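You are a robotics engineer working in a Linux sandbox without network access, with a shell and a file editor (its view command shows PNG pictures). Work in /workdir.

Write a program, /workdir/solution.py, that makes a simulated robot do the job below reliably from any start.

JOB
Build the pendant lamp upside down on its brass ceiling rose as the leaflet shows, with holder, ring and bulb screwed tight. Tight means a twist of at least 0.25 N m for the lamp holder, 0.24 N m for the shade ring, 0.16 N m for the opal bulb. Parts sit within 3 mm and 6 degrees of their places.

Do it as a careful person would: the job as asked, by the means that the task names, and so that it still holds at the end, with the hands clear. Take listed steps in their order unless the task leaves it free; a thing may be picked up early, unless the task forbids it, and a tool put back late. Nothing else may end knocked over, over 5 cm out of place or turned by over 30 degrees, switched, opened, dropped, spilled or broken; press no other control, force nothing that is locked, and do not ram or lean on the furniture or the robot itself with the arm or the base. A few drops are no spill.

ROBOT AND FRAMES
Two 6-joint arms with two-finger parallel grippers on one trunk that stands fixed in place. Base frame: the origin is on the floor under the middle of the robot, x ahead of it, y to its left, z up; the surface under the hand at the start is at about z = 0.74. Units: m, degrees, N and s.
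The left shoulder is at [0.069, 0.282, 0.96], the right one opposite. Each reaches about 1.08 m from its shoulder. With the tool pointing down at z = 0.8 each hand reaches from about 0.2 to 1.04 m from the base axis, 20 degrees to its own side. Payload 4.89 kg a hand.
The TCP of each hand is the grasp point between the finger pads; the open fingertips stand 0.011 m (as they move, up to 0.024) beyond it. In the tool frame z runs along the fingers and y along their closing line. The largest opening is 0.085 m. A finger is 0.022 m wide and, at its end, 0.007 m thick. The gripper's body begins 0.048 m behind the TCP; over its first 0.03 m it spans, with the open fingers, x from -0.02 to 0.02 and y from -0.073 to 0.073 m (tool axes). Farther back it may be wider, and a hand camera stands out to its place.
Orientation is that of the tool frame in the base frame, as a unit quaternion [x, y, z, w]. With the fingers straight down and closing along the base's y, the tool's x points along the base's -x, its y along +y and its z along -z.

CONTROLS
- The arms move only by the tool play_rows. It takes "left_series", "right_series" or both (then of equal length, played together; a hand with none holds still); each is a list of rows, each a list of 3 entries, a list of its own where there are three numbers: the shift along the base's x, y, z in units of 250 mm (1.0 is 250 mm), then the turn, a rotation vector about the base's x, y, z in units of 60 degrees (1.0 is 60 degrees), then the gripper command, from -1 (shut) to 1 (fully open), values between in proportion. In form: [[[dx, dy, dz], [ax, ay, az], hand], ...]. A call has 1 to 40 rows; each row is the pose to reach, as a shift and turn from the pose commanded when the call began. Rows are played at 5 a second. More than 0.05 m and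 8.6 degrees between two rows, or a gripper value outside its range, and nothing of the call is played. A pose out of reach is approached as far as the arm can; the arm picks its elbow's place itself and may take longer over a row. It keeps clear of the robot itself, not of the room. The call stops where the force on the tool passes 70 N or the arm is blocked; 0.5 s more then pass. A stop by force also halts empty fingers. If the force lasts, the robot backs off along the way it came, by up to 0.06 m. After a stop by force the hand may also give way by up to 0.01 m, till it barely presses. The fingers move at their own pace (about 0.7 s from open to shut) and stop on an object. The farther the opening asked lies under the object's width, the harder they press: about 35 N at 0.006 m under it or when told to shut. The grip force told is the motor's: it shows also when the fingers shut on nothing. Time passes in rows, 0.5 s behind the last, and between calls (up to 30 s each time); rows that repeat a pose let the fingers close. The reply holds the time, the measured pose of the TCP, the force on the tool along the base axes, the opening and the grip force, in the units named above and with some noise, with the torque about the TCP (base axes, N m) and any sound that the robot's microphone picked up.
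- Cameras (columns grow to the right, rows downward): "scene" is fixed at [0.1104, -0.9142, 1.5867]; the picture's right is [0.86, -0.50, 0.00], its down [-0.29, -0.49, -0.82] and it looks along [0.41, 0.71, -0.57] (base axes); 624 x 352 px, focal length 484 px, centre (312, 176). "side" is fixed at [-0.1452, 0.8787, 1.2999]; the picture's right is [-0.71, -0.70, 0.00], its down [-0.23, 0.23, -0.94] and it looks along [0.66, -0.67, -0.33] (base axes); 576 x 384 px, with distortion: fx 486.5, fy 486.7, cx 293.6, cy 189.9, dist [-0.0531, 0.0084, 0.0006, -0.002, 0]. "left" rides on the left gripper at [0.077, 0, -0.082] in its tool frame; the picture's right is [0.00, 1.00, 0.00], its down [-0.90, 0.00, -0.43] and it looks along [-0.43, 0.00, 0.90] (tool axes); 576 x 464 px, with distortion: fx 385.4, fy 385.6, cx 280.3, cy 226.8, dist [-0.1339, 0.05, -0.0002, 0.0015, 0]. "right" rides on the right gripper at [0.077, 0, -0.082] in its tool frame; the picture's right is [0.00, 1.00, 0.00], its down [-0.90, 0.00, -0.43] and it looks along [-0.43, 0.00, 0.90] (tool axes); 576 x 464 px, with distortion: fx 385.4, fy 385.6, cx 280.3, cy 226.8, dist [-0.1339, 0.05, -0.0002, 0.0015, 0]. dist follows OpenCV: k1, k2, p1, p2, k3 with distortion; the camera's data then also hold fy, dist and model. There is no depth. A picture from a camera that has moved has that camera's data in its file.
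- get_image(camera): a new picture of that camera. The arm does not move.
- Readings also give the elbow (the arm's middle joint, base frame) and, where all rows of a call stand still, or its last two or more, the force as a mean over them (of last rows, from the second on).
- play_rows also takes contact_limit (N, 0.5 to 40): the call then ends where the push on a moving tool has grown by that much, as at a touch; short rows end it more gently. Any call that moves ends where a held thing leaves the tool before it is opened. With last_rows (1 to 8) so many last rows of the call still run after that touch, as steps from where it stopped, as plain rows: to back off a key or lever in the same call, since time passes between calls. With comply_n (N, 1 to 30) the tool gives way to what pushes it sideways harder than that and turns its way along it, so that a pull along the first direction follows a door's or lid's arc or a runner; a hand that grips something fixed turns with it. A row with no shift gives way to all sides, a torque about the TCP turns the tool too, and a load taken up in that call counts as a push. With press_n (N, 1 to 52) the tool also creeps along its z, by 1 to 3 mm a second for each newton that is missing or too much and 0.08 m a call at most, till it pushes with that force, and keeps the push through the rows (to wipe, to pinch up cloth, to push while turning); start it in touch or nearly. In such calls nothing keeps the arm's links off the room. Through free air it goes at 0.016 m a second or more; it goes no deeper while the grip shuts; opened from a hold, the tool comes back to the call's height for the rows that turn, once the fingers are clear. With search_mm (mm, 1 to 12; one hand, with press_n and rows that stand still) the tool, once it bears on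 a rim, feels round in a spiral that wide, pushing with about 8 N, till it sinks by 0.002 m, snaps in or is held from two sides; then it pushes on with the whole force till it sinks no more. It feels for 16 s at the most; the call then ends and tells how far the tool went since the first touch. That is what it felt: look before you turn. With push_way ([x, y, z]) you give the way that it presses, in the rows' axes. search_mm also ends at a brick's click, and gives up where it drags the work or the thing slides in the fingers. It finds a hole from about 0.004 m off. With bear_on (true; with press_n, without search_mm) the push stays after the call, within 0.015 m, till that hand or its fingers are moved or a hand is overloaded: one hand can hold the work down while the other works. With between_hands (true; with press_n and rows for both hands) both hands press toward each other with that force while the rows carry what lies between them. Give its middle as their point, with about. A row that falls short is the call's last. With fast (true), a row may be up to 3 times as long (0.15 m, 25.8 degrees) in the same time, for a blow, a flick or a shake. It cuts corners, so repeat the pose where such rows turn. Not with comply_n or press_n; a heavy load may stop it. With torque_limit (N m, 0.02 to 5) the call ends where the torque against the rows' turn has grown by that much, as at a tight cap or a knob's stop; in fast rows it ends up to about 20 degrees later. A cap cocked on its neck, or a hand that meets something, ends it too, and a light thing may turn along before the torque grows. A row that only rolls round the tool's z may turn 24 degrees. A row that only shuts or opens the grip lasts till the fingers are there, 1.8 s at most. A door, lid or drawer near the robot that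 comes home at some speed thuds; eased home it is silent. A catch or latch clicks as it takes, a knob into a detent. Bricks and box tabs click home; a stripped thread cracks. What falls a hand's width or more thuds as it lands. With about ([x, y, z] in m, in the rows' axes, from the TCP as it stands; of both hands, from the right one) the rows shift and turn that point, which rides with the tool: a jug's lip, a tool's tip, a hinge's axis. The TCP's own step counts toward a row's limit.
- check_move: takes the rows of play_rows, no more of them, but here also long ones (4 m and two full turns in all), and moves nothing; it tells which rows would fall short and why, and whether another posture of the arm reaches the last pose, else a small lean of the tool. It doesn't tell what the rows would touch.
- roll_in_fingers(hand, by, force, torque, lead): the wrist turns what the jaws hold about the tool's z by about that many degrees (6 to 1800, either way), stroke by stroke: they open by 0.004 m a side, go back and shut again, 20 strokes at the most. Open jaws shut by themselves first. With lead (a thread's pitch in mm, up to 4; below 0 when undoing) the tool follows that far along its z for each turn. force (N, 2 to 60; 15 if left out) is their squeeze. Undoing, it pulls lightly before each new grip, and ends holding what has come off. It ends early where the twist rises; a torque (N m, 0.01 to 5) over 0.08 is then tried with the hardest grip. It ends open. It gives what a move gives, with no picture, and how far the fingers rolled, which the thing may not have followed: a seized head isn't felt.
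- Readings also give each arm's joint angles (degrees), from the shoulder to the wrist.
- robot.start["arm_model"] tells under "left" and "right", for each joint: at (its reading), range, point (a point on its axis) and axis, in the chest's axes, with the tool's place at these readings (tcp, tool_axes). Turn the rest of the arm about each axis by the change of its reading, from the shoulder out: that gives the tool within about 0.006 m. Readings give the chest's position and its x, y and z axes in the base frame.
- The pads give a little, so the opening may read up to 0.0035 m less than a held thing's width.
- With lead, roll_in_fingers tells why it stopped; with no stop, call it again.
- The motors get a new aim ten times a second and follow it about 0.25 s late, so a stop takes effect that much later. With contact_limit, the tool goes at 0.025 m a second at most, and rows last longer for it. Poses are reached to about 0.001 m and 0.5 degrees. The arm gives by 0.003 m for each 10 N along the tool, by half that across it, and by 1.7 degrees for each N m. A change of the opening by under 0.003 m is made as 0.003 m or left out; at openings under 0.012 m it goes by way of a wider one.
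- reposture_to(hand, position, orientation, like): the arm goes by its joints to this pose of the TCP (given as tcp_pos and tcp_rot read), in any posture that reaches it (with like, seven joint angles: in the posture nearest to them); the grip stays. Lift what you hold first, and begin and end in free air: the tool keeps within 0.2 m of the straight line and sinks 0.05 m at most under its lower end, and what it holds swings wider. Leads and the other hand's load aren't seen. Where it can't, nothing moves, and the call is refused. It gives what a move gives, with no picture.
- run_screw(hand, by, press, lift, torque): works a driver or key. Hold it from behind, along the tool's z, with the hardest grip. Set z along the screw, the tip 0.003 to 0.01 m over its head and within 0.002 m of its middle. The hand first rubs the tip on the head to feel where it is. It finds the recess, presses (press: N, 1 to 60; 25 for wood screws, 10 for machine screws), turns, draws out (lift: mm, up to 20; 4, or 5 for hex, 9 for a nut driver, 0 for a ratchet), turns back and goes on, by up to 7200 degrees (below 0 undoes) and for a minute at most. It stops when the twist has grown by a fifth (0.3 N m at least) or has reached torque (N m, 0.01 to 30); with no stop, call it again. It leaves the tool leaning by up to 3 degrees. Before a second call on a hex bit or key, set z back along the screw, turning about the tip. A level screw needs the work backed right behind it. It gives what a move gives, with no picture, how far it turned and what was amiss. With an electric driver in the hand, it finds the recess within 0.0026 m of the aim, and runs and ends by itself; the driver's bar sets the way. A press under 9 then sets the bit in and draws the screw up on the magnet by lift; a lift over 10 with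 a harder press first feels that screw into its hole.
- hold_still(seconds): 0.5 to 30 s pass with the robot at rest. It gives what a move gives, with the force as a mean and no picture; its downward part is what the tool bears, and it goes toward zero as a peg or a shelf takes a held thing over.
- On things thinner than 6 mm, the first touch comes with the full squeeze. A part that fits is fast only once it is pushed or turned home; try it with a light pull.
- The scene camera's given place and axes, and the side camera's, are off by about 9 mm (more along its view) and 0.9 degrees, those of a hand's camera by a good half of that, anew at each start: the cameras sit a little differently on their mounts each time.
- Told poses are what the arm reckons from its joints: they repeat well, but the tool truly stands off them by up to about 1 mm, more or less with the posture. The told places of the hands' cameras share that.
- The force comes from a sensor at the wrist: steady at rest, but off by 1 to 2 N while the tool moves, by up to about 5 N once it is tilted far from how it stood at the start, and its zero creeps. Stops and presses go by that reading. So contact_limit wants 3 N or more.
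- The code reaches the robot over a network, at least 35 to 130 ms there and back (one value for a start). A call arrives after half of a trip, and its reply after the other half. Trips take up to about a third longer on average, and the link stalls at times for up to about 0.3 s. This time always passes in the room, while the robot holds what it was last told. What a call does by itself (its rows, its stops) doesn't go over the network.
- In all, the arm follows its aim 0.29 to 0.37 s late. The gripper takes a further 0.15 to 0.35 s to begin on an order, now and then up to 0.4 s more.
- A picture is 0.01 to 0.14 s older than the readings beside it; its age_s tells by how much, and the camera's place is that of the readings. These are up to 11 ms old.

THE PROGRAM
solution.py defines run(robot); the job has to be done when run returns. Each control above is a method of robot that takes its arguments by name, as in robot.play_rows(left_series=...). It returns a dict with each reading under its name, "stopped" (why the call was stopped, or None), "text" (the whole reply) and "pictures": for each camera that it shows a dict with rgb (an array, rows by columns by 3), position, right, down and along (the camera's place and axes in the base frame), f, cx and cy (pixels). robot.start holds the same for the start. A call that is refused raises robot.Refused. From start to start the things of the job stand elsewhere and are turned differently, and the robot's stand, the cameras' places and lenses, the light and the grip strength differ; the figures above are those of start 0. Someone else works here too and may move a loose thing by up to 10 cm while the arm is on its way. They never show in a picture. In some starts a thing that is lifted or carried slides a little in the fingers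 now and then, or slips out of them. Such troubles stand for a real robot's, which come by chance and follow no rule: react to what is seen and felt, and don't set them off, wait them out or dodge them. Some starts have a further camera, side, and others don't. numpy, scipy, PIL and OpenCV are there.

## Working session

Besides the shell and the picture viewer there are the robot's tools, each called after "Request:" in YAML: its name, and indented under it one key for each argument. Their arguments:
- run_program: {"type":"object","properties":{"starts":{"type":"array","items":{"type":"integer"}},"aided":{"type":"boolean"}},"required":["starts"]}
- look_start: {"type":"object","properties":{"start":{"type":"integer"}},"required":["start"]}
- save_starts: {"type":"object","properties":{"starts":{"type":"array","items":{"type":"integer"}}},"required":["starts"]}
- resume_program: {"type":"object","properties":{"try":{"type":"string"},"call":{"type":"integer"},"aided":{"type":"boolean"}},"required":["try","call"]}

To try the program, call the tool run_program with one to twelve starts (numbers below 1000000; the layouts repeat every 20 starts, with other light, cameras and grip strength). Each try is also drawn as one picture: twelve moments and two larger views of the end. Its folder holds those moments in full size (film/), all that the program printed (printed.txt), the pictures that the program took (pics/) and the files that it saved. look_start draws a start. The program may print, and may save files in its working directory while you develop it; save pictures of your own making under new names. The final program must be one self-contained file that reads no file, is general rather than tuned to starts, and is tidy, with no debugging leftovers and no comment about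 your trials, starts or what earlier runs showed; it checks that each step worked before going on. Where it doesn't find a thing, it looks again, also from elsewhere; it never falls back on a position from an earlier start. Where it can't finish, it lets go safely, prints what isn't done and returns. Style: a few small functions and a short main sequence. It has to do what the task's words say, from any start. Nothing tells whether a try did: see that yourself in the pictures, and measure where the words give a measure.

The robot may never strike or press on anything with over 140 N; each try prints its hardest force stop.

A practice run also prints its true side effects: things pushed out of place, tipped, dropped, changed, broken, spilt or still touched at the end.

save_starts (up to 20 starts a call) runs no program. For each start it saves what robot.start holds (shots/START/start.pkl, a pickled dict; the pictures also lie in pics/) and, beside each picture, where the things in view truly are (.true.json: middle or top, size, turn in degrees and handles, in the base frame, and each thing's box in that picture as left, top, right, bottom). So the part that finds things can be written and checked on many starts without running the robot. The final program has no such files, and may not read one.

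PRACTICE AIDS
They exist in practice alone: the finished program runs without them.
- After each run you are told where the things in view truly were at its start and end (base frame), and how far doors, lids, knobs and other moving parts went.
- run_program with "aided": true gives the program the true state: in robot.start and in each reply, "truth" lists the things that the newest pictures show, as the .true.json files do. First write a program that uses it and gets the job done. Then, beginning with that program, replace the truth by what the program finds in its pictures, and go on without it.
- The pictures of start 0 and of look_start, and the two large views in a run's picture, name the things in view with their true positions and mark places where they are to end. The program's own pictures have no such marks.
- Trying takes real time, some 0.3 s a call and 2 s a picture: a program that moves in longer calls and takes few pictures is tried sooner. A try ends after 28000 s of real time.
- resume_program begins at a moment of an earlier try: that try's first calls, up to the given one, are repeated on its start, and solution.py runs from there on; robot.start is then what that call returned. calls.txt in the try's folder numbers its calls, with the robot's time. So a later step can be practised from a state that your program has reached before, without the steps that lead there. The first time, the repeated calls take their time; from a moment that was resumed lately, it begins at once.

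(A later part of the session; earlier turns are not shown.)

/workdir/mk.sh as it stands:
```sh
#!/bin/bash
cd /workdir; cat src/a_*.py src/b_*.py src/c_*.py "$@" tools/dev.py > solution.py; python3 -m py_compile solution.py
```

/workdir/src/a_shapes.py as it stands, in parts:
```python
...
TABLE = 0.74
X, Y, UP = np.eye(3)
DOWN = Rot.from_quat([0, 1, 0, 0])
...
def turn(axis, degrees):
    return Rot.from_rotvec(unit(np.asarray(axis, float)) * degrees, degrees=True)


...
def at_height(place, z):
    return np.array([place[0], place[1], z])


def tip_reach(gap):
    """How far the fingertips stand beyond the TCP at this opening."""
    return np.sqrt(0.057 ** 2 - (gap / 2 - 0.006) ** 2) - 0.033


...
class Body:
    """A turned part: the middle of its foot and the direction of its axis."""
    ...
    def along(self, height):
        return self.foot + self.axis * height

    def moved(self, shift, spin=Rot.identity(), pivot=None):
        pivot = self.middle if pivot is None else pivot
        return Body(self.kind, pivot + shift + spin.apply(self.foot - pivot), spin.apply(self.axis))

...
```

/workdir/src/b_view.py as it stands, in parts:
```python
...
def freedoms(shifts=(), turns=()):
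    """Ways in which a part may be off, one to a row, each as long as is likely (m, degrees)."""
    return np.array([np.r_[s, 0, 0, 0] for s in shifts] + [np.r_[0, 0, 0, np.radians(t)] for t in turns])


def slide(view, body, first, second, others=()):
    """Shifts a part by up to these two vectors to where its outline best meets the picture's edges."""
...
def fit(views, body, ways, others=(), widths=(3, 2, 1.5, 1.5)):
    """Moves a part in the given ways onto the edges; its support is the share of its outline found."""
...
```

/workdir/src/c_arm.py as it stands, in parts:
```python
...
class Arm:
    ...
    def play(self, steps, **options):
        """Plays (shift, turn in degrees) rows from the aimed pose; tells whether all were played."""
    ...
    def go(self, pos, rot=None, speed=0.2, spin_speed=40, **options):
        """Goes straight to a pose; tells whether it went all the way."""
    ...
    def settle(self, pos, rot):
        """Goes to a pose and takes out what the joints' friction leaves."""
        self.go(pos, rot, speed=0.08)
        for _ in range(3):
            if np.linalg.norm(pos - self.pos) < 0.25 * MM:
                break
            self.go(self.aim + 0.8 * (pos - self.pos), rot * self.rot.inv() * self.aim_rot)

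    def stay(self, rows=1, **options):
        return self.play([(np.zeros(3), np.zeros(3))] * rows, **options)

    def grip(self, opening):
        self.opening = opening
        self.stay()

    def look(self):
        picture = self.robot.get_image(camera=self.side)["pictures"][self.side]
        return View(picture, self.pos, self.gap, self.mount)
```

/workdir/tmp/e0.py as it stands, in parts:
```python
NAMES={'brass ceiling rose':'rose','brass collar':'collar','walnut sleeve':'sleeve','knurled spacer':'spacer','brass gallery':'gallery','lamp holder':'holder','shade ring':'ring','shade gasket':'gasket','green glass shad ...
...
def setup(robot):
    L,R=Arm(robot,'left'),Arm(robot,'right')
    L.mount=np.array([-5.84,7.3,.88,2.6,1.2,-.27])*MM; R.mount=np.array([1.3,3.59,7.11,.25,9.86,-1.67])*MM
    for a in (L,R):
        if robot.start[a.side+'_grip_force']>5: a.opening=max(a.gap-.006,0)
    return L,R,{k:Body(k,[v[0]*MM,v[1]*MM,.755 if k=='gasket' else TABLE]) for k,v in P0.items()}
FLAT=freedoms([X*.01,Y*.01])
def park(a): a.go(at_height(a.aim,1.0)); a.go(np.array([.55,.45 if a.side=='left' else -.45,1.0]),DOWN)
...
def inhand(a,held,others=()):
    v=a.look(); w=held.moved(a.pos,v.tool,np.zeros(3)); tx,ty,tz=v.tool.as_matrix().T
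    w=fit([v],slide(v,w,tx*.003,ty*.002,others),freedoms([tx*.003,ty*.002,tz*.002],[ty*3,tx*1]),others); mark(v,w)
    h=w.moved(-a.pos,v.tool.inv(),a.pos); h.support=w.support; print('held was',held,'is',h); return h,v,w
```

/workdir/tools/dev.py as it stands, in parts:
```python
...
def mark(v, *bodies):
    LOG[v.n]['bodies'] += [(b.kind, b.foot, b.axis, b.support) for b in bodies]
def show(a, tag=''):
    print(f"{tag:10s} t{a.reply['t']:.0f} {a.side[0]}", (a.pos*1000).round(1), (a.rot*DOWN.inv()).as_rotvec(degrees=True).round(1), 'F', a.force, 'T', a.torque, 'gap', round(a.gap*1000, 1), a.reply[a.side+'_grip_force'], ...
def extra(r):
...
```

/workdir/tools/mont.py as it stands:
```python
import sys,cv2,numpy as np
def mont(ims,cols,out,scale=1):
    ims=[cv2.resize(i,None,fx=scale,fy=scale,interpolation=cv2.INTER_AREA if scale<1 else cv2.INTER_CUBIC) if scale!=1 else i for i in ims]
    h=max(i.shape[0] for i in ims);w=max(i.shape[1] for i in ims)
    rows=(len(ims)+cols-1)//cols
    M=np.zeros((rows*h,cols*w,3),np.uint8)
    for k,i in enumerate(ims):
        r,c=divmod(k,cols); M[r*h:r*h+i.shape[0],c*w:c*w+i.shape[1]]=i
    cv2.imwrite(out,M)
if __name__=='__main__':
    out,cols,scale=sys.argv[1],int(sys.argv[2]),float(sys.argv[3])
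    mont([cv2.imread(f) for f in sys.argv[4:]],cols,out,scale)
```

```bash
cd /workdir; cat runs/005*/printed.txt | cut -c1-190; python3 tools/ov.py 5 0.75 4
```

```text
<collar [546.7  11.  740. ] ax [0. 0. 1.] s0.88>
at         t15 l [547.   10.5 770.9] [0. 0. 0.] F [0.  0.2 0.1] T [-0.03  0.01  0.01] gap 61.1 0.0 w 27.9  
grip       t17 l [546.9  10.6 770.8] [0. 0. 0.] F [0.1 0.1 0. ] T [-0.02  0.02  0.  ] gap 33.2 20.4 w 27.9  
lift       t20 l [546.9  10.4 800.3] [0. 0. 0.] F [-0.2 -0.3 -1.2] T [ 0.05 -0.03 -0.02] gap 33.2 19.9 w 27.9  
held was <collar [ 0.2  0.4 30.8] ax [ 0.  0. -1.] s0.00> is <collar [ 0.3 -0.2 30.3] ax [-0.016 -0.005 -1.   ] s0.81>
over       t27 l [706.7 -62.  885.8] [0. 0. 0.] F [-0.3  0.1 -0.5] T [-0.03 -0.05 -0.01] gap 33.2 20.3 w 27.1  
held was <collar [ 0.3 -0.2 30.3] ax [-0.016 -0.005 -1.   ] s0.81> is <collar [ 0.3 -0.2 30.3] ax [-0.015 -0.003 -1.   ] s0.91>
<rose [706.6 -61.3 740. ] ax [0. 0. 1.] s0.98>
over       t31 l [706.5 -60.7 871.4] [0. 0. 0.] F [ 0.   0.  -0.5] T [-0.02  0.01 -0.02] gap 33.2 20.4 w 27.0  
enter      t33 l [706.9 -61.2 861.2] [0. 0. 0.] F [-0.3  0.2  0.1] T [-0.01 -0.02  0.01] gap 33.2 20.5 w 27.0  
down       t37 l [706.3 -61.  792.6] [0. 0. 0.] F [-0.2  0.   0.8] T [ 0.03 -0.06  0.01] gap 33.2 20.4 w 27.0 stopped in row 15 (left hand): the force on the tool changed by as much as was a
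foot z 0.022276834213948438
<sleeve [784.6 295.  740. ] ax [0. 0. 1.] s0.96>
at         t50 l [784.7 294.3 778. ] [0. 0. 0.] F [-0.6  0.1 -0.1] T [-0.03 -0.07  0.  ] gap 53.6 0.1 w -0.7  
grip       t53 l [784.7 294.3 778. ] [0. 0. 0.] F [-0.5 -0.2  0.5] T [ 0.02 -0.07  0.  ] gap 26.0 20.8 w -0.7  
lift       t56 l [784.2 294.5 808.1] [0. 0. 0.] F [ 0.   0.3 -0.1] T [-0.05  0.01  0.  ] gap 26.0 20.6 w -0.7  
held was <sleeve [ 0.1  0.7 38. ] ax [ 0.  0. -1.] s0.00> is <sleeve [ 0.2 -0.1 37.6] ax [ 0.001 -0.005 -1.   ] s0.98>
over       t64 l [707.2 -61.  892.4] [0. 0. 0.] F [-0.1 -0.2 -0.3] T [ 0.04 -0.01 -0.01] gap 26.0 20.5 w 27.0  
held was <sleeve [ 0.2 -0.1 37.6] ax [ 0.001 -0.005 -1.   ] s0.98> is <sleeve [ 0.2 -0.1 37.5] ax [ 0.002 -0.006 -1.   ] s0.99>
<rose [706.6 -61.4 740. ] ax [0. 0. 1.] s0.95>
over       t68 l [706.7 -61.9 878.7] [0. 0. 0.] F [-0.4  0.  -0.1] T [ 0.01 -0.04 -0.02] gap 26.0 20.6 w 27.1  
enter      t70 l [706.6 -61.7 868.6] [0. 0. 0.] F [-0.3 -0.3 -0.2] T [ 0.06 -0.07 -0.01] gap 26.0 20.6 w 27.1  
down       t73 l [706.7 -61.7 816.1] [0. 0. 0.] F [ 0.1 -0.1  0.6] T [0.03 0.02 0.  ] gap 26.0 20.7 w 27.1 stopped in row 12 (left hand): the force on the tool changed by as much as was aske
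foot z 0.03857075231932572
<spacer [641.2 339.2 740. ] ax [0. 0. 1.] s0.77>
at         t86 l [640.5 339.5 767.5] [0. 0. 0.] F [ 0.  -0.4 -0.2] T [ 0.06  0.01 -0.02] gap 48.3 0.1 w -5.3  
grip       t89 l [640.5 339.4 767.6] [0. 0. 0.] F [-0.2 -0.4  0.1] T [ 0.08 -0.02 -0.01] gap 21.2 26.4 w -5.3  
lift       t91 l [641.  339.  798.1] [0. 0. 0.] F [ 0.   0.1 -0.5] T [-0.02  0.   -0.01] gap 21.2 26.3 w -5.3  
held was <spacer [-0.7 -0.2 27.6] ax [ 0.  0. -1.] s0.00> is <spacer [-0.5 -0.1 27. ] ax [ 0.009  0.003 -1.   ] s0.80>
over       t98 l [706.6 -61.9 881.8] [0. 0. 0.] F [ 0.2  0.3 -0.3] T [-0.03  0.04  0.  ] gap 21.2 26.5 w 27.1  
held was <spacer [-0.5 -0.1 27. ] ax [ 0.009  0.003 -1.   ] s0.80> is <spacer [-0.6 -0.1 27.2] ax [ 0.009  0.003 -1.   ] s0.75>
<rose [706.6 -61.4 740. ] ax [0. 0. 1.] s0.93>
over       t102 l [706.1 -62.1 868.5] [0. 0. 0.] F [-0.2 -0.2 -0.4] T [ 0.03 -0.02  0.  ] gap 21.2 26.2 w 27.1  
enter      t104 l [706.1 -61.8 858.2] [0. 0. 0.] F [ 0.3 -0.3  0.4] T [ 0.04  0.04 -0.01] gap 21.2 26.5 w 27.1  
down       t106 l [705.9 -61.9 839.7] [0. 0. 0.] F [0.2 0.4 0.4] T [-0.03  0.01  0.  ] gap 21.2 27.1 w 27.1 stopped in row 5 (left hand): the force on the tool changed by as much as was aske
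foot z 0.07246924658575704
<gallery [632.9 100.9 740. ] ax [0. 0. 1.] s0.94>
at         t119 l [633.3 100.4 765. ] [-0.1 -0.1  0. ] F [-0.4 -0.3  0. ] T [ 0.04 -0.06 -0.01] gap 84.0 0.1 w 17.3  
grip       t122 l [633.3 100.1 766.2] [ 0.  -0.2  0. ] F [ 0.5 -0.4  2.8] T [-0.05  0.08  0.  ] gap 58.0 34.6 w 17.4  
lift       t124 l [632.7 100.4 795.3] [ 0.  -0.1  0. ] F [-0.3  0.5 -1.1] T [-0.06 -0.04 -0.02] gap 58.0 33.8 w 17.3  
held was <gallery [ 0.5  0.8 26.2] ax [-0.004  0.    -1.   ] s0.00> is <gallery [ 0.4 -0.2 25.5] ax [-0.002 -0.003 -1.   ] s0.93>
over       t134 l [707.5 -61.  880.1] [0.2 0.3 0. ] F [ 0.1 -0.2 -1. ] T [ 0.04  0.02 -0.01] gap 58.0 33.8 w 27.0  
held was <gallery [ 0.4 -0.2 25.5] ax [-0.002 -0.003 -1.   ] s0.93> is <gallery [ 0.5 -0.2 25.4] ax [-0.003 -0.003 -1.   ] s0.89>
<rose [706.4 -61.1 740. ] ax [0. 0. 1.] s0.98>
over       t137 l [706.7 -60.7 866.5] [-0.1 -0.2  0. ] F [ 0.4 -0.7 -0.6] T [ 0.09  0.08 -0.01] gap 58.0 33.9 w 27.0  
enter      t139 l [707.  -61.2 856.5] [ 0.  -0.1  0. ] F [-0.1 -0.1 -0.4] T [ 0.01 -0.03 -0.01] gap 58.0 33.9 w 27.0  
down       t140 l [707.3 -61.  852.2] [ 0.  -0.2  0. ] F [-0.3 -0.1  0.8] T [0.06 0.02 0.  ] gap 58.0 34.4 w 27.0 stopped in row 2 (left hand): the force on the tool changed by as much as wa
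foot z 0.08676571154630697
<holder [590.1 266.3 740. ] ax [0. 0. 1.] s0.82>
at         t150 l [590.2 266.2 796.3] [-0.1  0.1 -0.1] F [0.  0.2 0.1] T [-0.03  0.03  0.  ] gap 64.0 0.0 w 2.0  
grip       t153 l [590.2 266.2 796.5] [-0.1  0.1 -0.1] F [0.  0.3 0.4] T [-0.03  0.02 -0.01] gap 38.9 33.8 w 2.0  
lift       t155 l [590.6 266.9 826.2] [-0.1  0.1 -0.1] F [-0.5 -0.4 -0.7] T [ 0.07 -0.06 -0.02] gap 38.9 33.6 w 1.9  
held was <holder [-0.1  0.2 56.5] ax [ 0.002 -0.002 -1.   ] s0.00> is <holder [-0.1 -0.1 55.5] ax [ 0.008 -0.003 -1.   ] s0.78>
over       t162 l [706.9 -61.9 910.7] [-0.1  0.1 -0.1] F [-0.5  0.  -0.3] T [ 0.   -0.07  0.  ] gap 38.9 33.8 w 27.0  
held was <holder [-0.1 -0.1 55.5] ax [ 0.008 -0.003 -1.   ] s0.78> is <holder [ 0.  -0.1 55.6] ax [ 0.005 -0.003 -1.   ] s0.76>
<rose [706.4 -61.  740. ] ax [0. 0. 1.] s1.00>
over       t166 l [707.  -61.8 896.6] [ 0.3 -0.1  0.5] F [-0.5 -0.2 -0.6] T [ 0.02 -0.05 -0.01] gap 38.9 33.7 w 27.7  
enter      t168 l [706.9 -61.1 889.2] [ 0.2 -0.1  0.5] F [-0.3  0.9  0.4] T [-0.06 -0.01 -0.01] gap 38.9 34.5 w 27.6 stopped in row 6 (left hand): the force on the tool changed by as much as
foot z 0.09364785499246875
```

View /workdir/tmp/a.png

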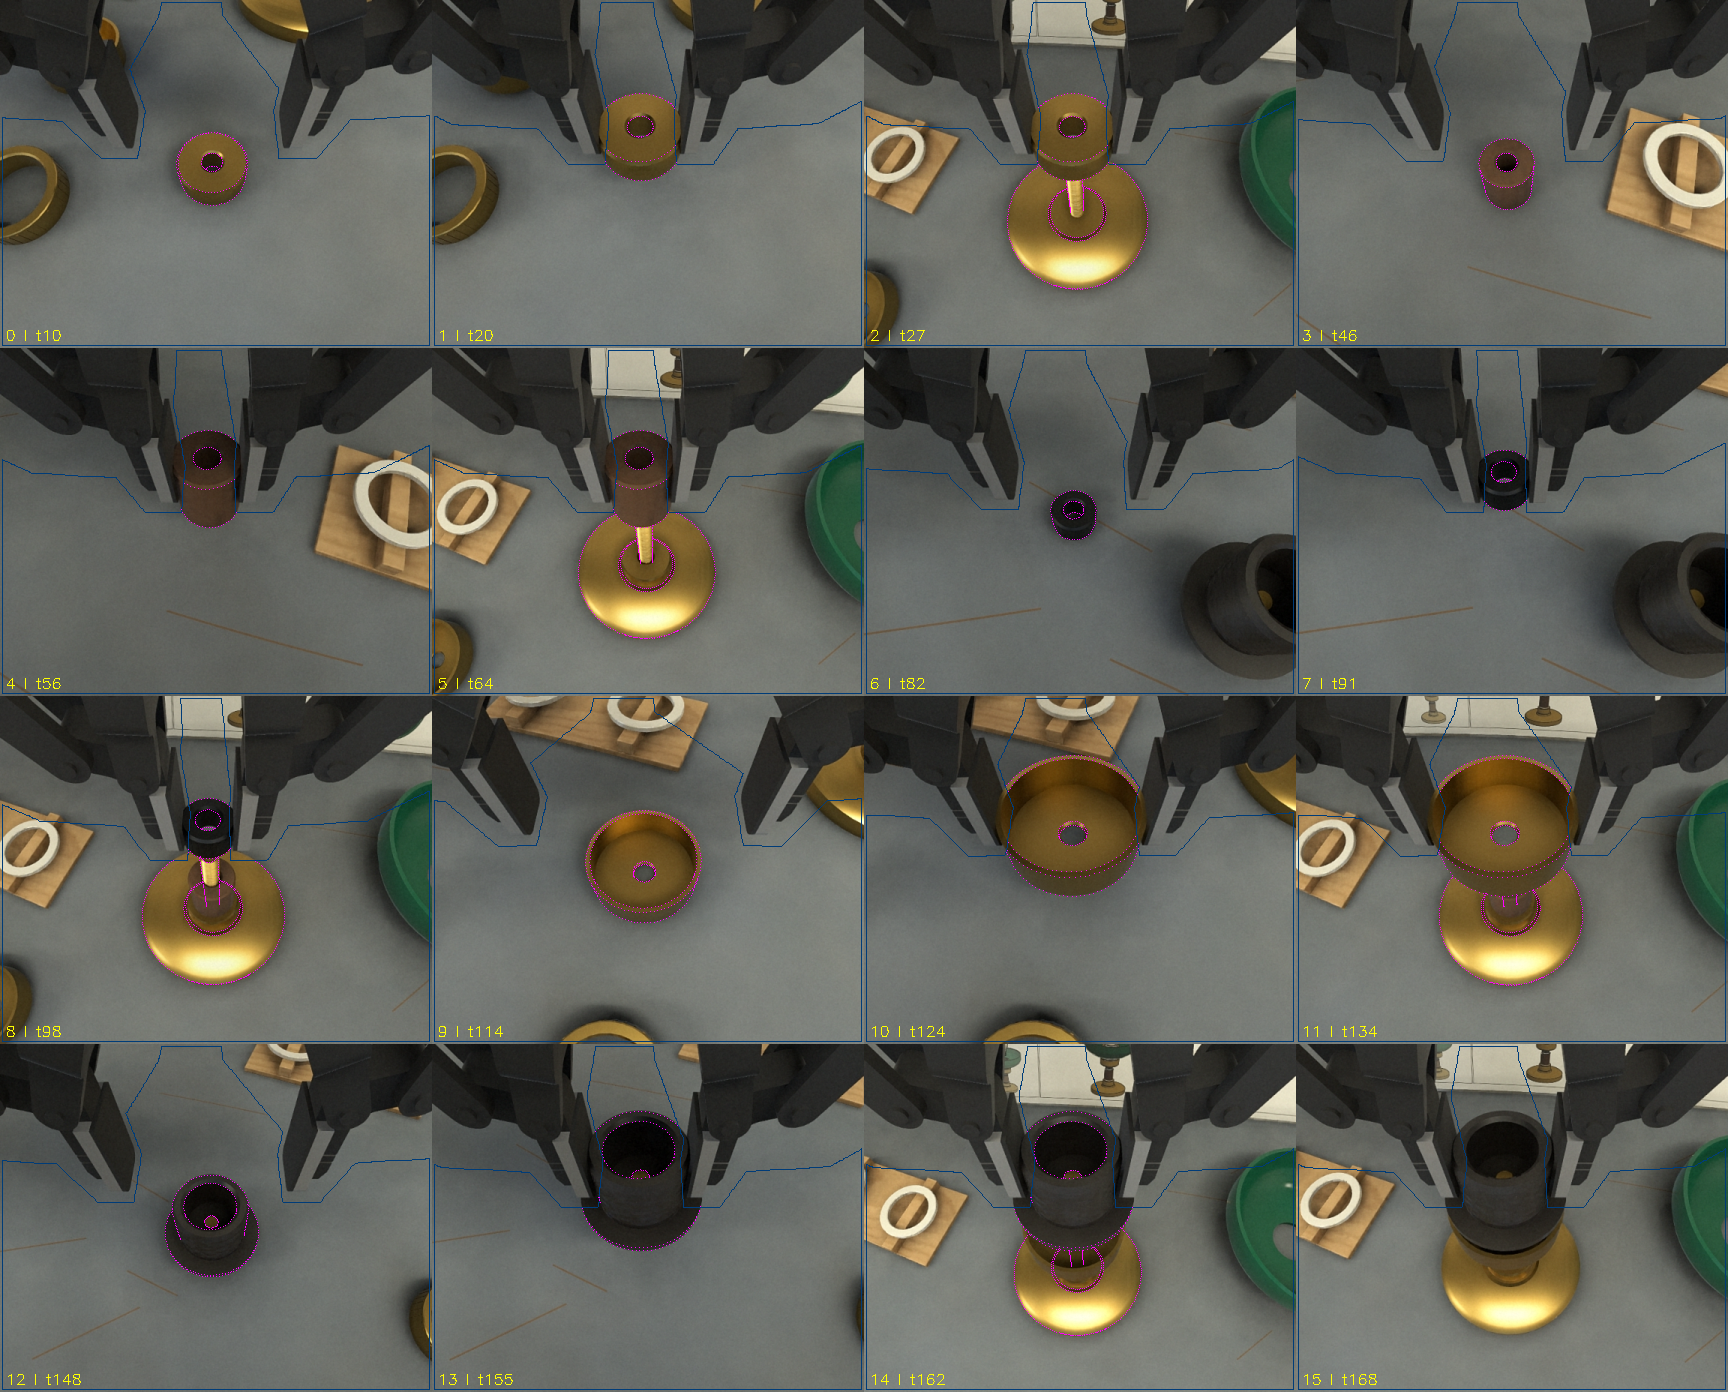

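```bash
cd /workdir; cat > tmp/e2.py <<'E'
def run(robot):
    L,R,B=setup(robot); a=L; Z=np.zeros(3)
    def tr():
        t=robot.get_image(camera='left')['truth']; print([(x['name'][-6:],x['centre'],x['yaw'],x['tilt']) for x in t if x['name'] in('lamp holder','brass ceiling rose')])
    for s in range(6):
        for i in range(3 if s==0 else 5):
            ok=a.play([(Z,-UP*15*k) for k in range(1,5)],press_n=6,torque_limit=.15); show(a,'turn')
            if not ok: break
        tr()
        if not ok: break
        a.grip(.05); a.play([(Z,UP*20*k) for k in range(1,16)]); a.grip(.03); show(a,'back')
E
./mk.sh tmp/e0.py tmp/e2.py
```

```text
(no output)
```

Request:
resume_program:
  try: "005_start0"
  call: 130
  aided: true

```text
start 0: the program ran to its end; ended at 257 s after 52 calls; force stops 0; side effects: lamp holder is still touched; picture: runs/006_start0/film.png
truly, at the start (base frame, m): brass ceiling rose middle [0.707, -0.062, 0.789], turned -17.0 degrees; brass collar middle [0.547, 0.011, 0.748], turned 63.0 degrees; walnut sleeve middle [0.785, 0.295, 0.757], turned -116.0 degrees; knurled spacer middle [0.641, 0.339, 0.747], turned -71.0 degrees; brass gallery middle [0.633, 0.101, 0.75], turned -91.0 degrees; shade gasket middle [0.793, 0.187, 0.757], turned -110.0 degrees; shade gasket middle [0.761, 0.101, 0.757], turned -110.0 degrees; green glass shade middle [0.734, -0.273, 0.764], turned -11.0 degrees; lamp holder middle [0.59, 0.266, 0.768], turned 88.0 degrees; shade ring middle [0.532, 0.115, 0.747], turned -116.0 degrees; opal bulb middle [0.535, -0.22, 0.761], turned -105.0 degrees; bulb holder middle [0.565, -0.31, 0.752], turned -90.0 degrees; gasket holder middle [0.777, 0.144, 0.747], turned -110.0 degrees
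truly, at the end (base frame, m): brass ceiling rose middle [0.707, -0.061, 0.789], turned -17.0 degrees; brass collar middle [0.706, -0.061, 0.77], turned 68.0 degrees; walnut sleeve middle [0.707, -0.061, 0.795], turned -112.0 degrees; knurled spacer middle [0.707, -0.061, 0.819], turned -67.0 degrees; brass gallery middle [0.707, -0.061, 0.836], turned -91.0 degrees; shade gasket middle [0.793, 0.187, 0.757], turned -110.0 degrees; shade gasket middle [0.761, 0.101, 0.757], turned -110.0 degrees; green glass shade middle [0.734, -0.273, 0.764], turned -11.0 degrees; lamp holder middle [0.707, -0.061, 0.858], turned 24.0 degrees; shade ring middle [0.532, 0.115, 0.747], turned -116.0 degrees; opal bulb middle [0.535, -0.22, 0.761], turned -105.0 degrees; gasket holder middle [0.777, 0.144, 0.747], turned -110.0 degrees; bulb holder middle [0.565, -0.31, 0.752], turned -90.0 degrees; pendant leaflet middle [1.002, -0.141, 0.873], turned -94.0 degrees
T [ 0.02 -0.03 -0.01] gap 38.9 34.5 w 147.6  
turn       t212 l [706.4 -61.7 878.1] [ 0.1 -0.2 60.5] F [-1.1  0.8  6.4] T [ 0.   -0.02  0.04] gap 38.9 34.3 w 87.7  
turn       t214 l [706.2 -61.3 877.9] [ 0.  -0.2  0.7] F [ 0.3 -0.4  4.9] T [ 0.14 -0.02  0.06] gap 38.9 34.7 w 27.8  
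turn       t215 l [706.4 -60.9 877.7] [ -0.1  -0.2 -59.5] F [ 0.3 -0.3  5.1] T [0.06 0.   0.03] gap 38.9 34.6 w -32.4  
turn       t217 l [706.8 -60.9 877.5] [  -0.3   -0.1 -119.7] F [0.5 0.1 4. ] T [0.03 0.07 0.03] gap 38.9 34.2 w -92.7  
turn       t218 l [707.1 -61.1 877.4] [  -0.4    0.  -179.5] F [-0.4  0.   3.9] T [0.07 0.04 0.04] gap 38.9 34.1 w -152.5  
[('g rose', [0.707, -0.061, 0.789], -17.0, 0), ('holder', [0.707, -0.061, 0.858], 88.0, 0)]
back       t226 l [706.9 -61.5 877.6] [  0.3  -0.3 120.3] F [-2.2  0.7  5.9] T [ 0.   -0.13 -0.03] gap 38.4 34.2 w 147.4  
turn       t227 l [706.5 -61.5 877.4] [ 0.1 -0.4 60.4] F [-2.1  0.7  5.5] T [-0.16 -0.19  0.04] gap 38.4 34.3 w 87.6  
turn       t229 l [706.2 -61.  877.6] [-0.1 -0.3  0.6] F [-0.7  0.   6.8] T [0.07 0.   0.02] gap 38.4 34.5 w 27.7  
turn       t230 l [706.4 -60.7 877.4] [ -0.2  -0.2 -59.4] F [ 0.4 -0.3  4.7] T [-0.17  0.19  0.04] gap 38.4 34.1 w -32.5  
turn       t232 l [706.8 -60.9 877. ] [  -0.4   -0.1 -119.3] F [ 0.2 -0.8  4.4] T [0.13 0.25 0.04] gap 38.4 34.2 w -92.4  
turn       t234 l [707.  -61.3 876.8] [  -0.5    0.  -179.5] F [-0.3 -0.2  5.8] T [0.15 0.22 0.03] gap 38.4 34.5 w -152.5  
[('g rose', [0.707, -0.061, 0.789], -17.0, 0), ('holder', [0.707, -0.061, 0.857], -144.0, 0)]
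back       t241 l [707.1 -61.4 877.6] [  0.3  -0.1 120.4] F [-1.2  0.8  6.1] T [ 0.03  0.07 -0.04] gap 38.0 34.5 w 147.5  
turn       t243 l [706.9 -61.4 877.4] [ 0.1 -0.1 60.7] F [-1.5  0.6  6.1] T [0.04 0.01 0.02] gap 38.0 34.3 w 87.8  
turn       t244 l [706.8 -61.2 877.2] [ 0.  -0.2  0.8] F [-0.6  0.2  6.4] T [0.06 0.03 0.03] gap 38.0 34.8 w 27.9  
turn       t246 l [706.9 -61.  877.1] [ -0.1  -0.1 -59.5] F [-0.4 -0.2  6.9] T [0.09 0.04 0.05] gap 38.0 34.4 w -32.5  
turn       t247 l [707.1 -60.8 876.6] [  -0.3   -0.1 -119.5] F [-1.2  0.2  6.5] T [0.06 0.01 0.03] gap 38.0 34.2 w -92.5  
turn       t249 l [707.3 -61.  876.4] [  -0.5    0.  -179.1] F [-1.4  0.6  5.9] T [0.04 0.05 0.04] gap 38.0 34.5 w -152.1  
[('g rose', [0.707, -0.061, 0.789], -17.0, 0), ('holder', [0.707, -0.061, 0.857], 137.0, 0)]
back       t257 l [707.  -60.9 877. ] [  0.3  -0.  120.7] F [-1.4  0.5  5.8] T [-0.01  0.03  0.02] gap 38.4 34.5 w 147.6
```

```bash
cd /workdir; cat runs/006*/printed.txt | cut -c1-230 | head -32
```

```text
turn       t169 l [707.  -61.1 889.1] [  0.   -0.1 -59.6] F [-1.3  1.4  5.8] T [0.   0.05 0.04] gap 38.9 34.4 w -32.5  
turn       t171 l [706.9 -61.  889. ] [   0.    -0.1 -119.6] F [-1.2  0.9  6.1] T [0.06 0.07 0.04] gap 38.9 34.2 w -92.6  
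turn       t172 l [706.9 -60.9 888.8] [  -0.4   -0.2 -179.7] F [-1.1  0.8  4. ] T [0.04 0.   0.05] gap 38.9 34.1 w -152.5  
[('g rose', [0.707, -0.061, 0.789], -17.0, 0), ('holder', [0.707, -0.061, 0.86], -92.0, 0)]
back       t180 l [707.  -60.9 885.9] [  0.6   0.3 120.1] F [-0.1 -0.2 -0.2] T [ 0.05 -0.04  0.  ] gap 38.9 34.5 w 147.2  
turn       t182 l [706.9 -61.  885.6] [ 0.4 -0.1 60.4] F [-0.9  0.4  5.9] T [0.03 0.02 0.03] gap 38.9 34.4 w 87.5  
turn       t183 l [706.8 -61.  885.4] [ 0.1 -0.3  0.5] F [-1.8  1.6  7.3] T [0.   0.12 0.04] gap 38.9 34.1 w 27.5  
turn       t185 l [706.8 -60.9 885.2] [  0.   -0.4 -59.6] F [-2.   1.3  5.8] T [0.   0.   0.04] gap 38.9 34.0 w -32.5  
turn       t186 l [706.8 -61.2 885.1] [  -0.4   -0.3 -119.6] F [-1.1  0.8  5.7] T [0.01 0.1  0.05] gap 38.9 34.4 w -92.6  
turn       t188 l [706.9 -61.3 884.9] [  -0.7   -0.2 -179.5] F [-1.1  0.5  5.9] T [0.05 0.01 0.03] gap 38.9 34.1 w -152.5  
[('g rose', [0.707, -0.061, 0.789], -17.0, 0), ('holder', [0.707, -0.061, 0.859], -32.0, 0)]
back       t195 l [706.8 -61.2 881.8] [  0.6  -0.  120.2] F [ 0.1 -0.4 -0.2] T [0.06 0.   0.02] gap 38.9 33.8 w 147.2  
turn       t197 l [706.8 -61.2 881.7] [ 0.4 -0.2 60.4] F [-1.6  0.5  5.3] T [0.07 0.04 0.04] gap 38.9 34.5 w 87.6  
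turn       t198 l [706.8 -61.2 881.5] [ 0.2 -0.3  0.3] F [-1.7  0.8  6.3] T [0.03 0.06 0.04] gap 38.9 34.3 w 27.6  
turn       t200 l [706.8 -61.2 881.3] [  0.   -0.5 -59.5] F [-1.2  0.7  6.1] T [0.04 0.03 0.04] gap 38.9 34.3 w -32.5  
turn       t201 l [706.8 -61.2 881.2] [  -0.4   -0.4 -119.5] F [-2.   0.5  5.7] T [0.07 0.07 0.04] gap 38.9 34.2 w -92.6  
turn       t203 l [706.9 -61.2 881. ] [  -0.7   -0.4 -179.5] F [-1.8  0.6  5.9] T [0.02 0.03 0.04] gap 38.9 34.8 w -152.5  
[('g rose', [0.707, -0.061, 0.789], -17.0, 0), ('holder', [0.707, -0.061, 0.859], 28.0, 0)]
back       t210 l [706.8 -61.6 878.3] [  0.3  -0.  120.5] F [-0.3  0.2  2.2] T [ 0.02 -0.03 -0.01] gap 38.9 34.5 w 147.6  
turn       t212 l [706.4 -61.7 878.1] [ 0.1 -0.2 60.5] F [-1.1  0.8  6.4] T [ 0.   -0.02  0.04] gap 38.9 34.3 w 87.7  
turn       t214 l [706.2 -61.3 877.9] [ 0.  -0.2  0.7] F [ 0.3 -0.4  4.9] T [ 0.14 -0.02  0.06] gap 38.9 34.7 w 27.8  
turn       t215 l [706.4 -60.9 877.7] [ -0.1  -0.2 -59.5] F [ 0.3 -0.3  5.1] T [0.06 0.   0.03] gap 38.9 34.6 w -32.4  
turn       t217 l [706.8 -60.9 877.5] [  -0.3   -0.1 -119.7] F [0.5 0.1 4. ] T [0.03 0.07 0.03] gap 38.9 34.2 w -92.7  
turn       t218 l [707.1 -61.1 877.4] [  -0.4    0.  -179.5] F [-0.4  0.   3.9] T [0.07 0.04 0.04] gap 38.9 34.1 w -152.5  
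[('g rose', [0.707, -0.061, 0.789], -17.0, 0), ('holder', [0.707, -0.061, 0.858], 88.0, 0)]
back       t226 l [706.9 -61.5 877.6] [  0.3  -0.3 120.3] F [-2.2  0.7  5.9] T [ 0.   -0.13 -0.03] gap 38.4 34.2 w 147.4  
turn       t227 l [706.5 -61.5 877.4] [ 0.1 -0.4 60.4] F [-2.1  0.7  5.5] T [-0.16 -0.19  0.04] gap 38.4 34.3 w 87.6  
turn       t229 l [706.2 -61.  877.6] [-0.1 -0.3  0.6] F [-0.7  0.   6.8] T [0.07 0.   0.02] gap 38.4 34.5 w 27.7  
turn       t230 l [706.4 -60.7 877.4] [ -0.2  -0.2 -59.4] F [ 0.4 -0.3  4.7] T [-0.17  0.19  0.04] gap 38.4 34.1 w -32.5  
turn       t232 l [706.8 -60.9 877. ] [  -0.4   -0.1 -119.3] F [ 0.2 -0.8  4.4] T [0.13 0.25 0.04] gap 38.4 34.2 w -92.4  
turn       t234 l [707.  -61.3 876.8] [  -0.5    0.  -179.5] F [-0.3 -0.2  5.8] T [0.15 0.22 0.03] gap 38.4 34.5 w -152.5  
[('g rose', [0.707, -0.061, 0.789], -17.0, 0), ('holder', [0.707, -0.061, 0.857], -144.0, 0)]
```

```bash
cd /workdir; ls . src tools tmp runs; cat >> tmp/e0.py <<'E'
Z3=np.zeros(3)
def tr(robot,*names):
    t=robot.get_image(camera='side')['truth']; print([(NAMES[x['name']],x['centre'],x['yaw'],x['tilt']) for x in t if NAMES.get(x['name']) in names])
def free(a,opening):
    a.grip(opening); a.aim,a.aim_rot=a.pos,a.rot
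def spin(a,deg,rate=20,dz=0,**k):
    n=int(np.ceil(abs(deg)/rate)); return a.play([(UP*dz*i/n,UP*deg*i/n) for i in range(1,n+1)],**k)
def level(a):
    return Rot.align_vectors([-UP],[a.aim_rot.apply(UP)])[0]*a.aim_rot
E
cat > tmp/e2.py <<'E'
def run(robot):
    L,R,B=setup(robot); a=L; c=a.pos.copy()
    for s in range(9):
        ok=spin(a,-160-a.wrist,12,press_n=5,torque_limit=.1); show(a,'turn'); z=a.pos[2]
        tr(robot,'rose','holder')
        free(a,.05); a.go(at_height(c,z)); spin(a,150-a.wrist); a.settle(at_height(c,z),level(a)); a.grip(.03)
        if not ok: break
    show(a,'again')
    for i in range(14):
        spin(a,-4,2,press_n=5 if i<7 else 25); show(a,'tight')
        if i in(6,13): tr(robot,'rose','holder')
        if a.torque[2]>.6: break
    tr(robot,'rose','holder')
E
sed -i "s/(a.reply\['stopped'\] or '')\[:150\]/(a.reply['stopped'] or '').replace('stopped in row','stop').replace(' hand)',')').split(';')[0][:90]/" tools/dev.py
./mk.sh tmp/e0.py tmp/e2.py
```

```text
.:
__pycache__
mk.sh
pics
runs
shots
solution.py
src
start0
tmp
tools

runs:
002_start0
003_start0
004_start0
005_start0
006_start0

src:
a_shapes.py
b_view.py
c_arm.py

tmp:
a.png
b.png
e0.py
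e1.py
e2.py
m.png
summ.txt

tools:
dev.py
geo.py
lib0.py
mont.py
ov.py
summ.py
summ2.py
truth.py
```

Request:
resume_program:
  try: "005_start0"
  call: 130
  aided: true

```text
start 0: the program ran to its end; ended at 287 s after 67 calls; force stops 0; side effects: lamp holder is still touched; picture: runs/007_start0/film.png
truly, at the start (base frame, m): brass ceiling rose middle [0.707, -0.062, 0.789], turned -17.0 degrees; brass collar middle [0.547, 0.011, 0.748], turned 63.0 degrees; walnut sleeve middle [0.785, 0.295, 0.757], turned -116.0 degrees; knurled spacer middle [0.641, 0.339, 0.747], turned -71.0 degrees; brass gallery middle [0.633, 0.101, 0.75], turned -91.0 degrees; shade gasket middle [0.793, 0.187, 0.757], turned -110.0 degrees; shade gasket middle [0.761, 0.101, 0.757], turned -110.0 degrees; green glass shade middle [0.734, -0.273, 0.764], turned -11.0 degrees; lamp holder middle [0.59, 0.266, 0.768], turned 88.0 degrees; shade ring middle [0.532, 0.115, 0.747], turned -116.0 degrees; opal bulb middle [0.535, -0.22, 0.761], turned -105.0 degrees; bulb holder middle [0.565, -0.31, 0.752], turned -90.0 degrees; gasket holder middle [0.777, 0.144, 0.747], turned -110.0 degrees
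truly, at the end (base frame, m): brass ceiling rose middle [0.708, -0.061, 0.789], turned -29.0 degrees; brass collar middle [0.707, -0.061, 0.77], turned 55.0 degrees; walnut sleeve middle [0.708, -0.062, 0.795], turned -125.0 degrees; brass gallery middle [0.708, -0.061, 0.836], turned -104.0 degrees; shade gasket middle [0.793, 0.187, 0.757], turned -110.0 degrees; shade gasket middle [0.761, 0.101, 0.757], turned -110.0 degrees; green glass shade middle [0.734, -0.273, 0.764], turned -11.0 degrees; lamp holder middle [0.708, -0.061, 0.857], turned 63.0 degrees; shade ring middle [0.532, 0.115, 0.747], turned -116.0 degrees; opal bulb middle [0.535, -0.22, 0.761], turned -105.0 degrees; gasket holder middle [0.777, 0.144, 0.747], turned -110.0 degrees; bulb holder middle [0.565, -0.31, 0.752], turned -90.0 degrees; pendant leaflet middle [1.002, -0.141, 0.873], turned -94.0 degrees
1.4 886.8] [  0.3   0.3 173.3] F [-0.5  0.5  5.2] T [0.05 0.04 0.03] gap 38.9 29.0 w -159.6  
[('rose', [0.707, -0.061, 0.789], -17.0, 0), ('holder', [0.707, -0.061, 0.858], 50.0, 0)]
turn       t258 l [707.  -61.1 885.7] [ -0.5  -0.3 173.2] F [0.1 0.  0.2] T [-0.02 -0.03 -0.1 ] gap 38.0 34.2 w -159.6 stop 26 (left): the torque grew by the amount asked 
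[('rose', [0.707, -0.061, 0.789], -18.0, 0), ('holder', [0.707, -0.061, 0.857], 100.0, 0)]
again      t270 l [706.9 -60.5 886.6] [  0.1  -0.6 122.5] F [-0.2 -0.2 -0.3] T [ 0.19 -0.18 -0.02] gap 38.4 34.3 w 149.6  
tight      t271 l [706.9 -60.5 886.6] [ -0.   -0.4 119.3] F [-1.5  0.7  6.7] T [0.05 0.06 0.15] gap 38.4 34.1 w 146.4  
tight      t272 l [707.2 -60.8 886.4] [  0.1  -0.  115.1] F [-1.5  0.   5.7] T [ 0.03 -0.08  0.15] gap 38.4 33.6 w 142.1  
tight      t274 l [706.9 -61.  886.2] [ -0.1  -0.  110.9] F [ 0.2 -1.5  2.9] T [0.06 0.   0.12] gap 38.0 32.4 w 137.9  
tight      t275 l [706.6 -61.6 886.2] [  0.1  -0.  106.8] F [ 1.6 -1.5  2.6] T [0.04 0.04 0.08] gap 38.0 32.3 w 134.0  
tight      t276 l [707.1 -60.9 886.1] [  0.1  -0.1 103.4] F [-0.8 -0.4  3.8] T [0.1  0.01 0.2 ] gap 38.0 32.2 w 130.4  
tight      t277 l [707.1 -61.5 886.2] [ 0.1 -0.1 99.1] F [ 0.3 -0.9  3.3] T [-0.09  0.18  0.21] gap 38.0 31.6 w 126.2  
tight      t278 l [707.2 -60.9 886.1] [-0.1  0.1 95.3] F [-1.4 -0.1  5.6] T [0.03 0.02 0.2 ] gap 38.0 31.9 w 122.3  
[('rose', [0.707, -0.061, 0.789], -28.0, 0), ('holder', [0.707, -0.061, 0.857], 79.0, 0)]
tight      t279 l [707.3 -61.2 885.8] [-0.1 -0.1 91.1] F [-1.5  0.7 21.3] T [0.02 0.13 0.32] gap 37.6 32.3 w 118.2  
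tight      t280 l [707.3 -61.  882. ] [-0.1 -0.3 87.6] F [-1.5  0.8 19.3] T [0.01 0.11 0.35] gap 38.0 32.6 w 114.6  
tight      t282 l [707.3 -61.1 881.8] [-0.1 -0.3 83.7] F [-2.6  2.  23.5] T [-0.03  0.17  0.41] gap 38.0 32.5 w 110.8  
tight      t283 l [707.2 -61.5 881.6] [-0.4 -0.2 79.7] F [-2.1  1.3 23.7] T [0.08 0.22 0.51] gap 38.0 32.3 w 106.8  
tight      t284 l [707.2 -61.6 878.9] [-0.1 -0.4 75.5] F [-1.   0.7 20.3] T [0.15 0.26 0.42] gap 38.4 32.8 w 102.6  
tight      t285 l [707.6 -61.7 876.8] [ 0.  -0.1 71.4] F [-2.4  0.6 21.9] T [0.12 0.1  0.43] gap 38.4 33.8 w 98.5  
tight      t286 l [707.5 -61.7 876.3] [-0.1 -0.2 67.6] F [-3.  -0.6 22.7] T [0.1  0.14 0.47] gap 38.9 33.6 w 94.7  
[('rose', [0.708, -0.061, 0.789], -29.0, 0), ('holder', [0.708, -0.061, 0.857], 63.0, 0)]
[('rose', [0.708, -0.061, 0.789], -29.0, 0), ('holder', [0.708, -0.061, 0.857], 63.0, 0)]
```

```bash
cd /workdir; cat $(ls -d runs/* | tail -1)/printed.txt | cut -c1-200 | head -22
```

```text
turn       t174 l [706.9 -60.9 888.8] [  0.3   0.2 172.7] F [-1.4  1.1  6.1] T [0.03 0.03 0.05] gap 38.9 34.4 w -160.3  
[('rose', [0.707, -0.061, 0.789], -17.0, 0), ('holder', [0.707, -0.061, 0.86], -100.0, 0)]
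turn       t195 l [706.6 -61.  887.8] [ -0.2   0.2 172.8] F [-1.4  1.1  3.7] T [-0.04 -0.05  0.03] gap 38.0 34.4 w -160.2  
[('rose', [0.707, -0.061, 0.789], -17.0, 0), ('holder', [0.707, -0.061, 0.859], -51.0, 0)]
turn       t215 l [707.  -60.9 886.7] [  0.3   0.3 172.8] F [-0.9  0.2  3.8] T [0.04 0.03 0.02] gap 38.9 34.5 w -160.3  
[('rose', [0.707, -0.061, 0.789], -17.0, 0), ('holder', [0.707, -0.061, 0.859], -1.0, 0)]
turn       t236 l [707.  -61.4 886.8] [  0.3   0.3 173.3] F [-0.5  0.5  5.2] T [0.05 0.04 0.03] gap 38.9 29.0 w -159.6  
[('rose', [0.707, -0.061, 0.789], -17.0, 0), ('holder', [0.707, -0.061, 0.858], 50.0, 0)]
turn       t258 l [707.  -61.1 885.7] [ -0.5  -0.3 173.2] F [0.1 0.  0.2] T [-0.02 -0.03 -0.1 ] gap 38.0 34.2 w -159.6 stop 26 (left): the torque grew by the amount asked 
[('rose', [0.707, -0.061, 0.789], -18.0, 0), ('holder', [0.707, -0.061, 0.857], 100.0, 0)]
again      t270 l [706.9 -60.5 886.6] [  0.1  -0.6 122.5] F [-0.2 -0.2 -0.3] T [ 0.19 -0.18 -0.02] gap 38.4 34.3 w 149.6  
tight      t271 l [706.9 -60.5 886.6] [ -0.   -0.4 119.3] F [-1.5  0.7  6.7] T [0.05 0.06 0.15] gap 38.4 34.1 w 146.4  
tight      t272 l [707.2 -60.8 886.4] [  0.1  -0.  115.1] F [-1.5  0.   5.7] T [ 0.03 -0.08  0.15] gap 38.4 33.6 w 142.1  
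tight      t274 l [706.9 -61.  886.2] [ -0.1  -0.  110.9] F [ 0.2 -1.5  2.9] T [0.06 0.   0.12] gap 38.0 32.4 w 137.9  
tight      t275 l [706.6 -61.6 886.2] [  0.1  -0.  106.8] F [ 1.6 -1.5  2.6] T [0.04 0.04 0.08] gap 38.0 32.3 w 134.0  
tight      t276 l [707.1 -60.9 886.1] [  0.1  -0.1 103.4] F [-0.8 -0.4  3.8] T [0.1  0.01 0.2 ] gap 38.0 32.2 w 130.4  
tight      t277 l [707.1 -61.5 886.2] [ 0.1 -0.1 99.1] F [ 0.3 -0.9  3.3] T [-0.09  0.18  0.21] gap 38.0 31.6 w 126.2  
tight      t278 l [707.2 -60.9 886.1] [-0.1  0.1 95.3] F [-1.4 -0.1  5.6] T [0.03 0.02 0.2 ] gap 38.0 31.9 w 122.3  
[('rose', [0.707, -0.061, 0.789], -28.0, 0), ('holder', [0.707, -0.061, 0.857], 79.0, 0)]
tight      t279 l [707.3 -61.2 885.8] [-0.1 -0.1 91.1] F [-1.5  0.7 21.3] T [0.02 0.13 0.32] gap 37.6 32.3 w 118.2  
tight      t280 l [707.3 -61.  882. ] [-0.1 -0.3 87.6] F [-1.5  0.8 19.3] T [0.01 0.11 0.35] gap 38.0 32.6 w 114.6  
tight      t282 l [707.3 -61.1 881.8] [-0.1 -0.3 83.7] F [-2.6  2.  23.5] T [-0.03  0.17  0.41] gap 38.0 32.5 w 110.8  
```

```bash
cd /workdir; tail -2 runs/007_start0/calls.txt; sed -i 's/links = (0.02, .*/links = (0.016, [(pad + 0.001, tip - 0.039), (pad + 0.034 + 2 * margin, tip - 0.043), (0.075, -0.05), (min(pad + 0.001, 0.02), -0.05)])/' src/b_view.py
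cat > tmp/e3.py <<'E'
def onto(a,h,rose,stack,top,seat,rot,hover=.015):
    a.go(at_height(a.aim,TABLE+top+.02-rot.apply(h.foot)[2])); a.go(rose.along(top+.02)-rot.apply(h.foot),rot)
    a.settle(rose.along(top+hover)-rot.apply(h.foot),rot)
    h,v,w=inhand(a,h,stack); r=fit([v],rose,FLAT,[w]+stack); q=fit([v],stack[0],FLAT,[w]+stack[1:]); mark(v,r,q); print(r,q)
    if r.support<.5: r=Body('rose',at_height(q.foot,TABLE))
    a.settle(r.along(top+.002)-rot.apply(h.foot),rot); show(a,'over')
    for z in (top-.008,seat-.001):
        ok=a.go(at_height(a.aim,TABLE+z-rot.apply(h.foot)[2]),speed=.015,contact_limit=4); show(a,'down'); print('foot z',a.pos[2]+rot.apply(h.foot)[2]-TABLE)
        inhand(a,h,stack)
        if not ok: break
def run(robot):
    L,R,B=setup(robot); a=L
    free(a,.06); a.go(at_height(a.aim,.95)); a.go(a.aim,DOWN)
    rose=Body('rose',[.7075,-.061,TABLE]); holder=Body('holder',rose.along(.089)); rot=turn(UP,-20)*DOWN
    b=B['gasket']; a.opening=.07; a.go(at_height(b.foot,.95),rot); a.go(at_height(b.foot,.81))
    v=a.look(); b=fit([v],slide(v,b,X*.005,Y*.005),freedoms([X*.005,Y*.005,UP*.0005],[X*5,Y*5])); mark(v,b); print(b)
    a.settle(b.foot+UP*(-.002+tip_reach(.054)),rot); h=b.moved(-a.pos,a.rot.inv(),a.pos)
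    for g in (.0565,.053):
        a.grip(g); a.stay(2); show(a,'grip'); inhand(a,h)
    a.go(a.aim+UP*.03,speed=.05); h=inhand(a,h)[0]
    onto(a,h,rose,[holder],.145,.114,DOWN)
    free(a,.07); a.go(at_height(a.aim,.93)); v=a.look(); g=fit([v],Body('gasket',rose.along(.114)),freedoms([X*.001,Y*.001,UP*.003],[X*3,Y*3]),[holder]); mark(v,g); print(g)
    park(L); a=R; b=B['shade']
    a.opening=.085; a.go(at_height(b.foot,.9)); v=a.look(); b=fit([v],slide(v,b,X*.005,Y*.005),FLAT); mark(v,b); print(b)
    a.opening=.03; p=b.foot-Y*.078+UP*(.030+.024); a.go(p+UP*.04); a.settle(p,DOWN); a.grip(0); a.stay(2); show(a,'grip'); h=b.moved(-a.pos,a.rot.inv(),a.pos)
    a.go(a.aim+UP*.03,speed=.05); a.stay(2); show(a,'lift'); h=inhand(a,h)[0]; h=inhand(a,h)[0]
E
./mk.sh tmp/e0.py tmp/e3.py; cat > last.sh <<'E'
#!/bin/bash
cd /workdir; d=$(ls -d runs/* | tail -1); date; echo $d; cut -c1-${W:-200} $d/printed.txt | head -${N:-60}; n=$(basename $d | cut -c1-3); [ -n "$1" ] && python3 tools/ov.py $((10#$n)) "$@"; true
E
chmod +x last.sh; cat >> tools/dev.py <<'E'
        print(' '*2100)
E
./mk.sh tmp/e0.py tmp/e3.py
```

```text
196 286.4 s get_image
197 286.5 s get_image
```

Request:
resume_program:
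  try: "007_start0"
  call: 195
  aided: true

```text
start 0: the program ran to its end; ended at 343 s after 51 calls; force stops 0; side effects: lamp shade is still touched; picture: runs/008_start0/film.png
truly, at the start (base frame, m): brass ceiling rose middle [0.707, -0.062, 0.789], turned -17.0 degrees; brass collar middle [0.547, 0.011, 0.748], turned 63.0 degrees; walnut sleeve middle [0.785, 0.295, 0.757], turned -116.0 degrees; knurled spacer middle [0.641, 0.339, 0.747], turned -71.0 degrees; brass gallery middle [0.633, 0.101, 0.75], turned -91.0 degrees; shade gasket middle [0.793, 0.187, 0.757], turned -110.0 degrees; shade gasket middle [0.761, 0.101, 0.757], turned -110.0 degrees; green glass shade middle [0.734, -0.273, 0.764], turned -11.0 degrees; lamp holder middle [0.59, 0.266, 0.768], turned 88.0 degrees; shade ring middle [0.532, 0.115, 0.747], turned -116.0 degrees; opal bulb middle [0.535, -0.22, 0.761], turned -105.0 degrees; bulb holder middle [0.565, -0.31, 0.752], turned -90.0 degrees; gasket holder middle [0.777, 0.144, 0.747], turned -110.0 degrees
truly, at the end (base frame, m): brass ceiling rose middle [0.708, -0.061, 0.789], turned -29.0 degrees; brass collar middle [0.707, -0.061, 0.77], turned 55.0 degrees; walnut sleeve middle [0.708, -0.062, 0.795], turned -125.0 degrees; brass gallery middle [0.708, -0.061, 0.836], turned -104.0 degrees; shade gasket middle [0.793, 0.187, 0.757], turned -110.0 degrees; shade gasket middle [0.761, 0.101, 0.757], turned -110.0 degrees; green glass shade middle [0.734, -0.275, 0.793], turned -11.0 degrees; lamp holder middle [0.708, -0.061, 0.857], turned 63.0 degrees; shade ring middle [0.532, 0.115, 0.747], turned -116.0 degrees; opal bulb middle [0.535, -0.22, 0.761], turned -105.0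 degrees; bulb holder middle [0.565, -0.31, 0.752], turned -90.0 degrees; pendant leaflet middle [1.002, -0.141, 0.873], turned -94.0 degrees
07] gap 3.2 30.8 w -5.6  
lift       t343 r [ 734.  -351.6  823.5] [-0.1 -0.2 -0.1] F [-0.2  0.2 -2. ] T [-0.21 -0.06 -0.01] gap 3.2 30.9 w -5.5  
held was <shade [ 0.2 78.8 53.5] ax [ 0.     0.002 -1.   ] s0.00> is <shade [ 0.2 76.6 53.1] ax [-0.001  0.007 -1.   ] s0.78>
held was <shade [ 0.2 76.6 53.1] ax [-0.001  0.007 -1.   ] s0.78> is <shade [ 0.2 76.6 53.2] ax [-0.001  0.007 -1.   ] s0.78>
```

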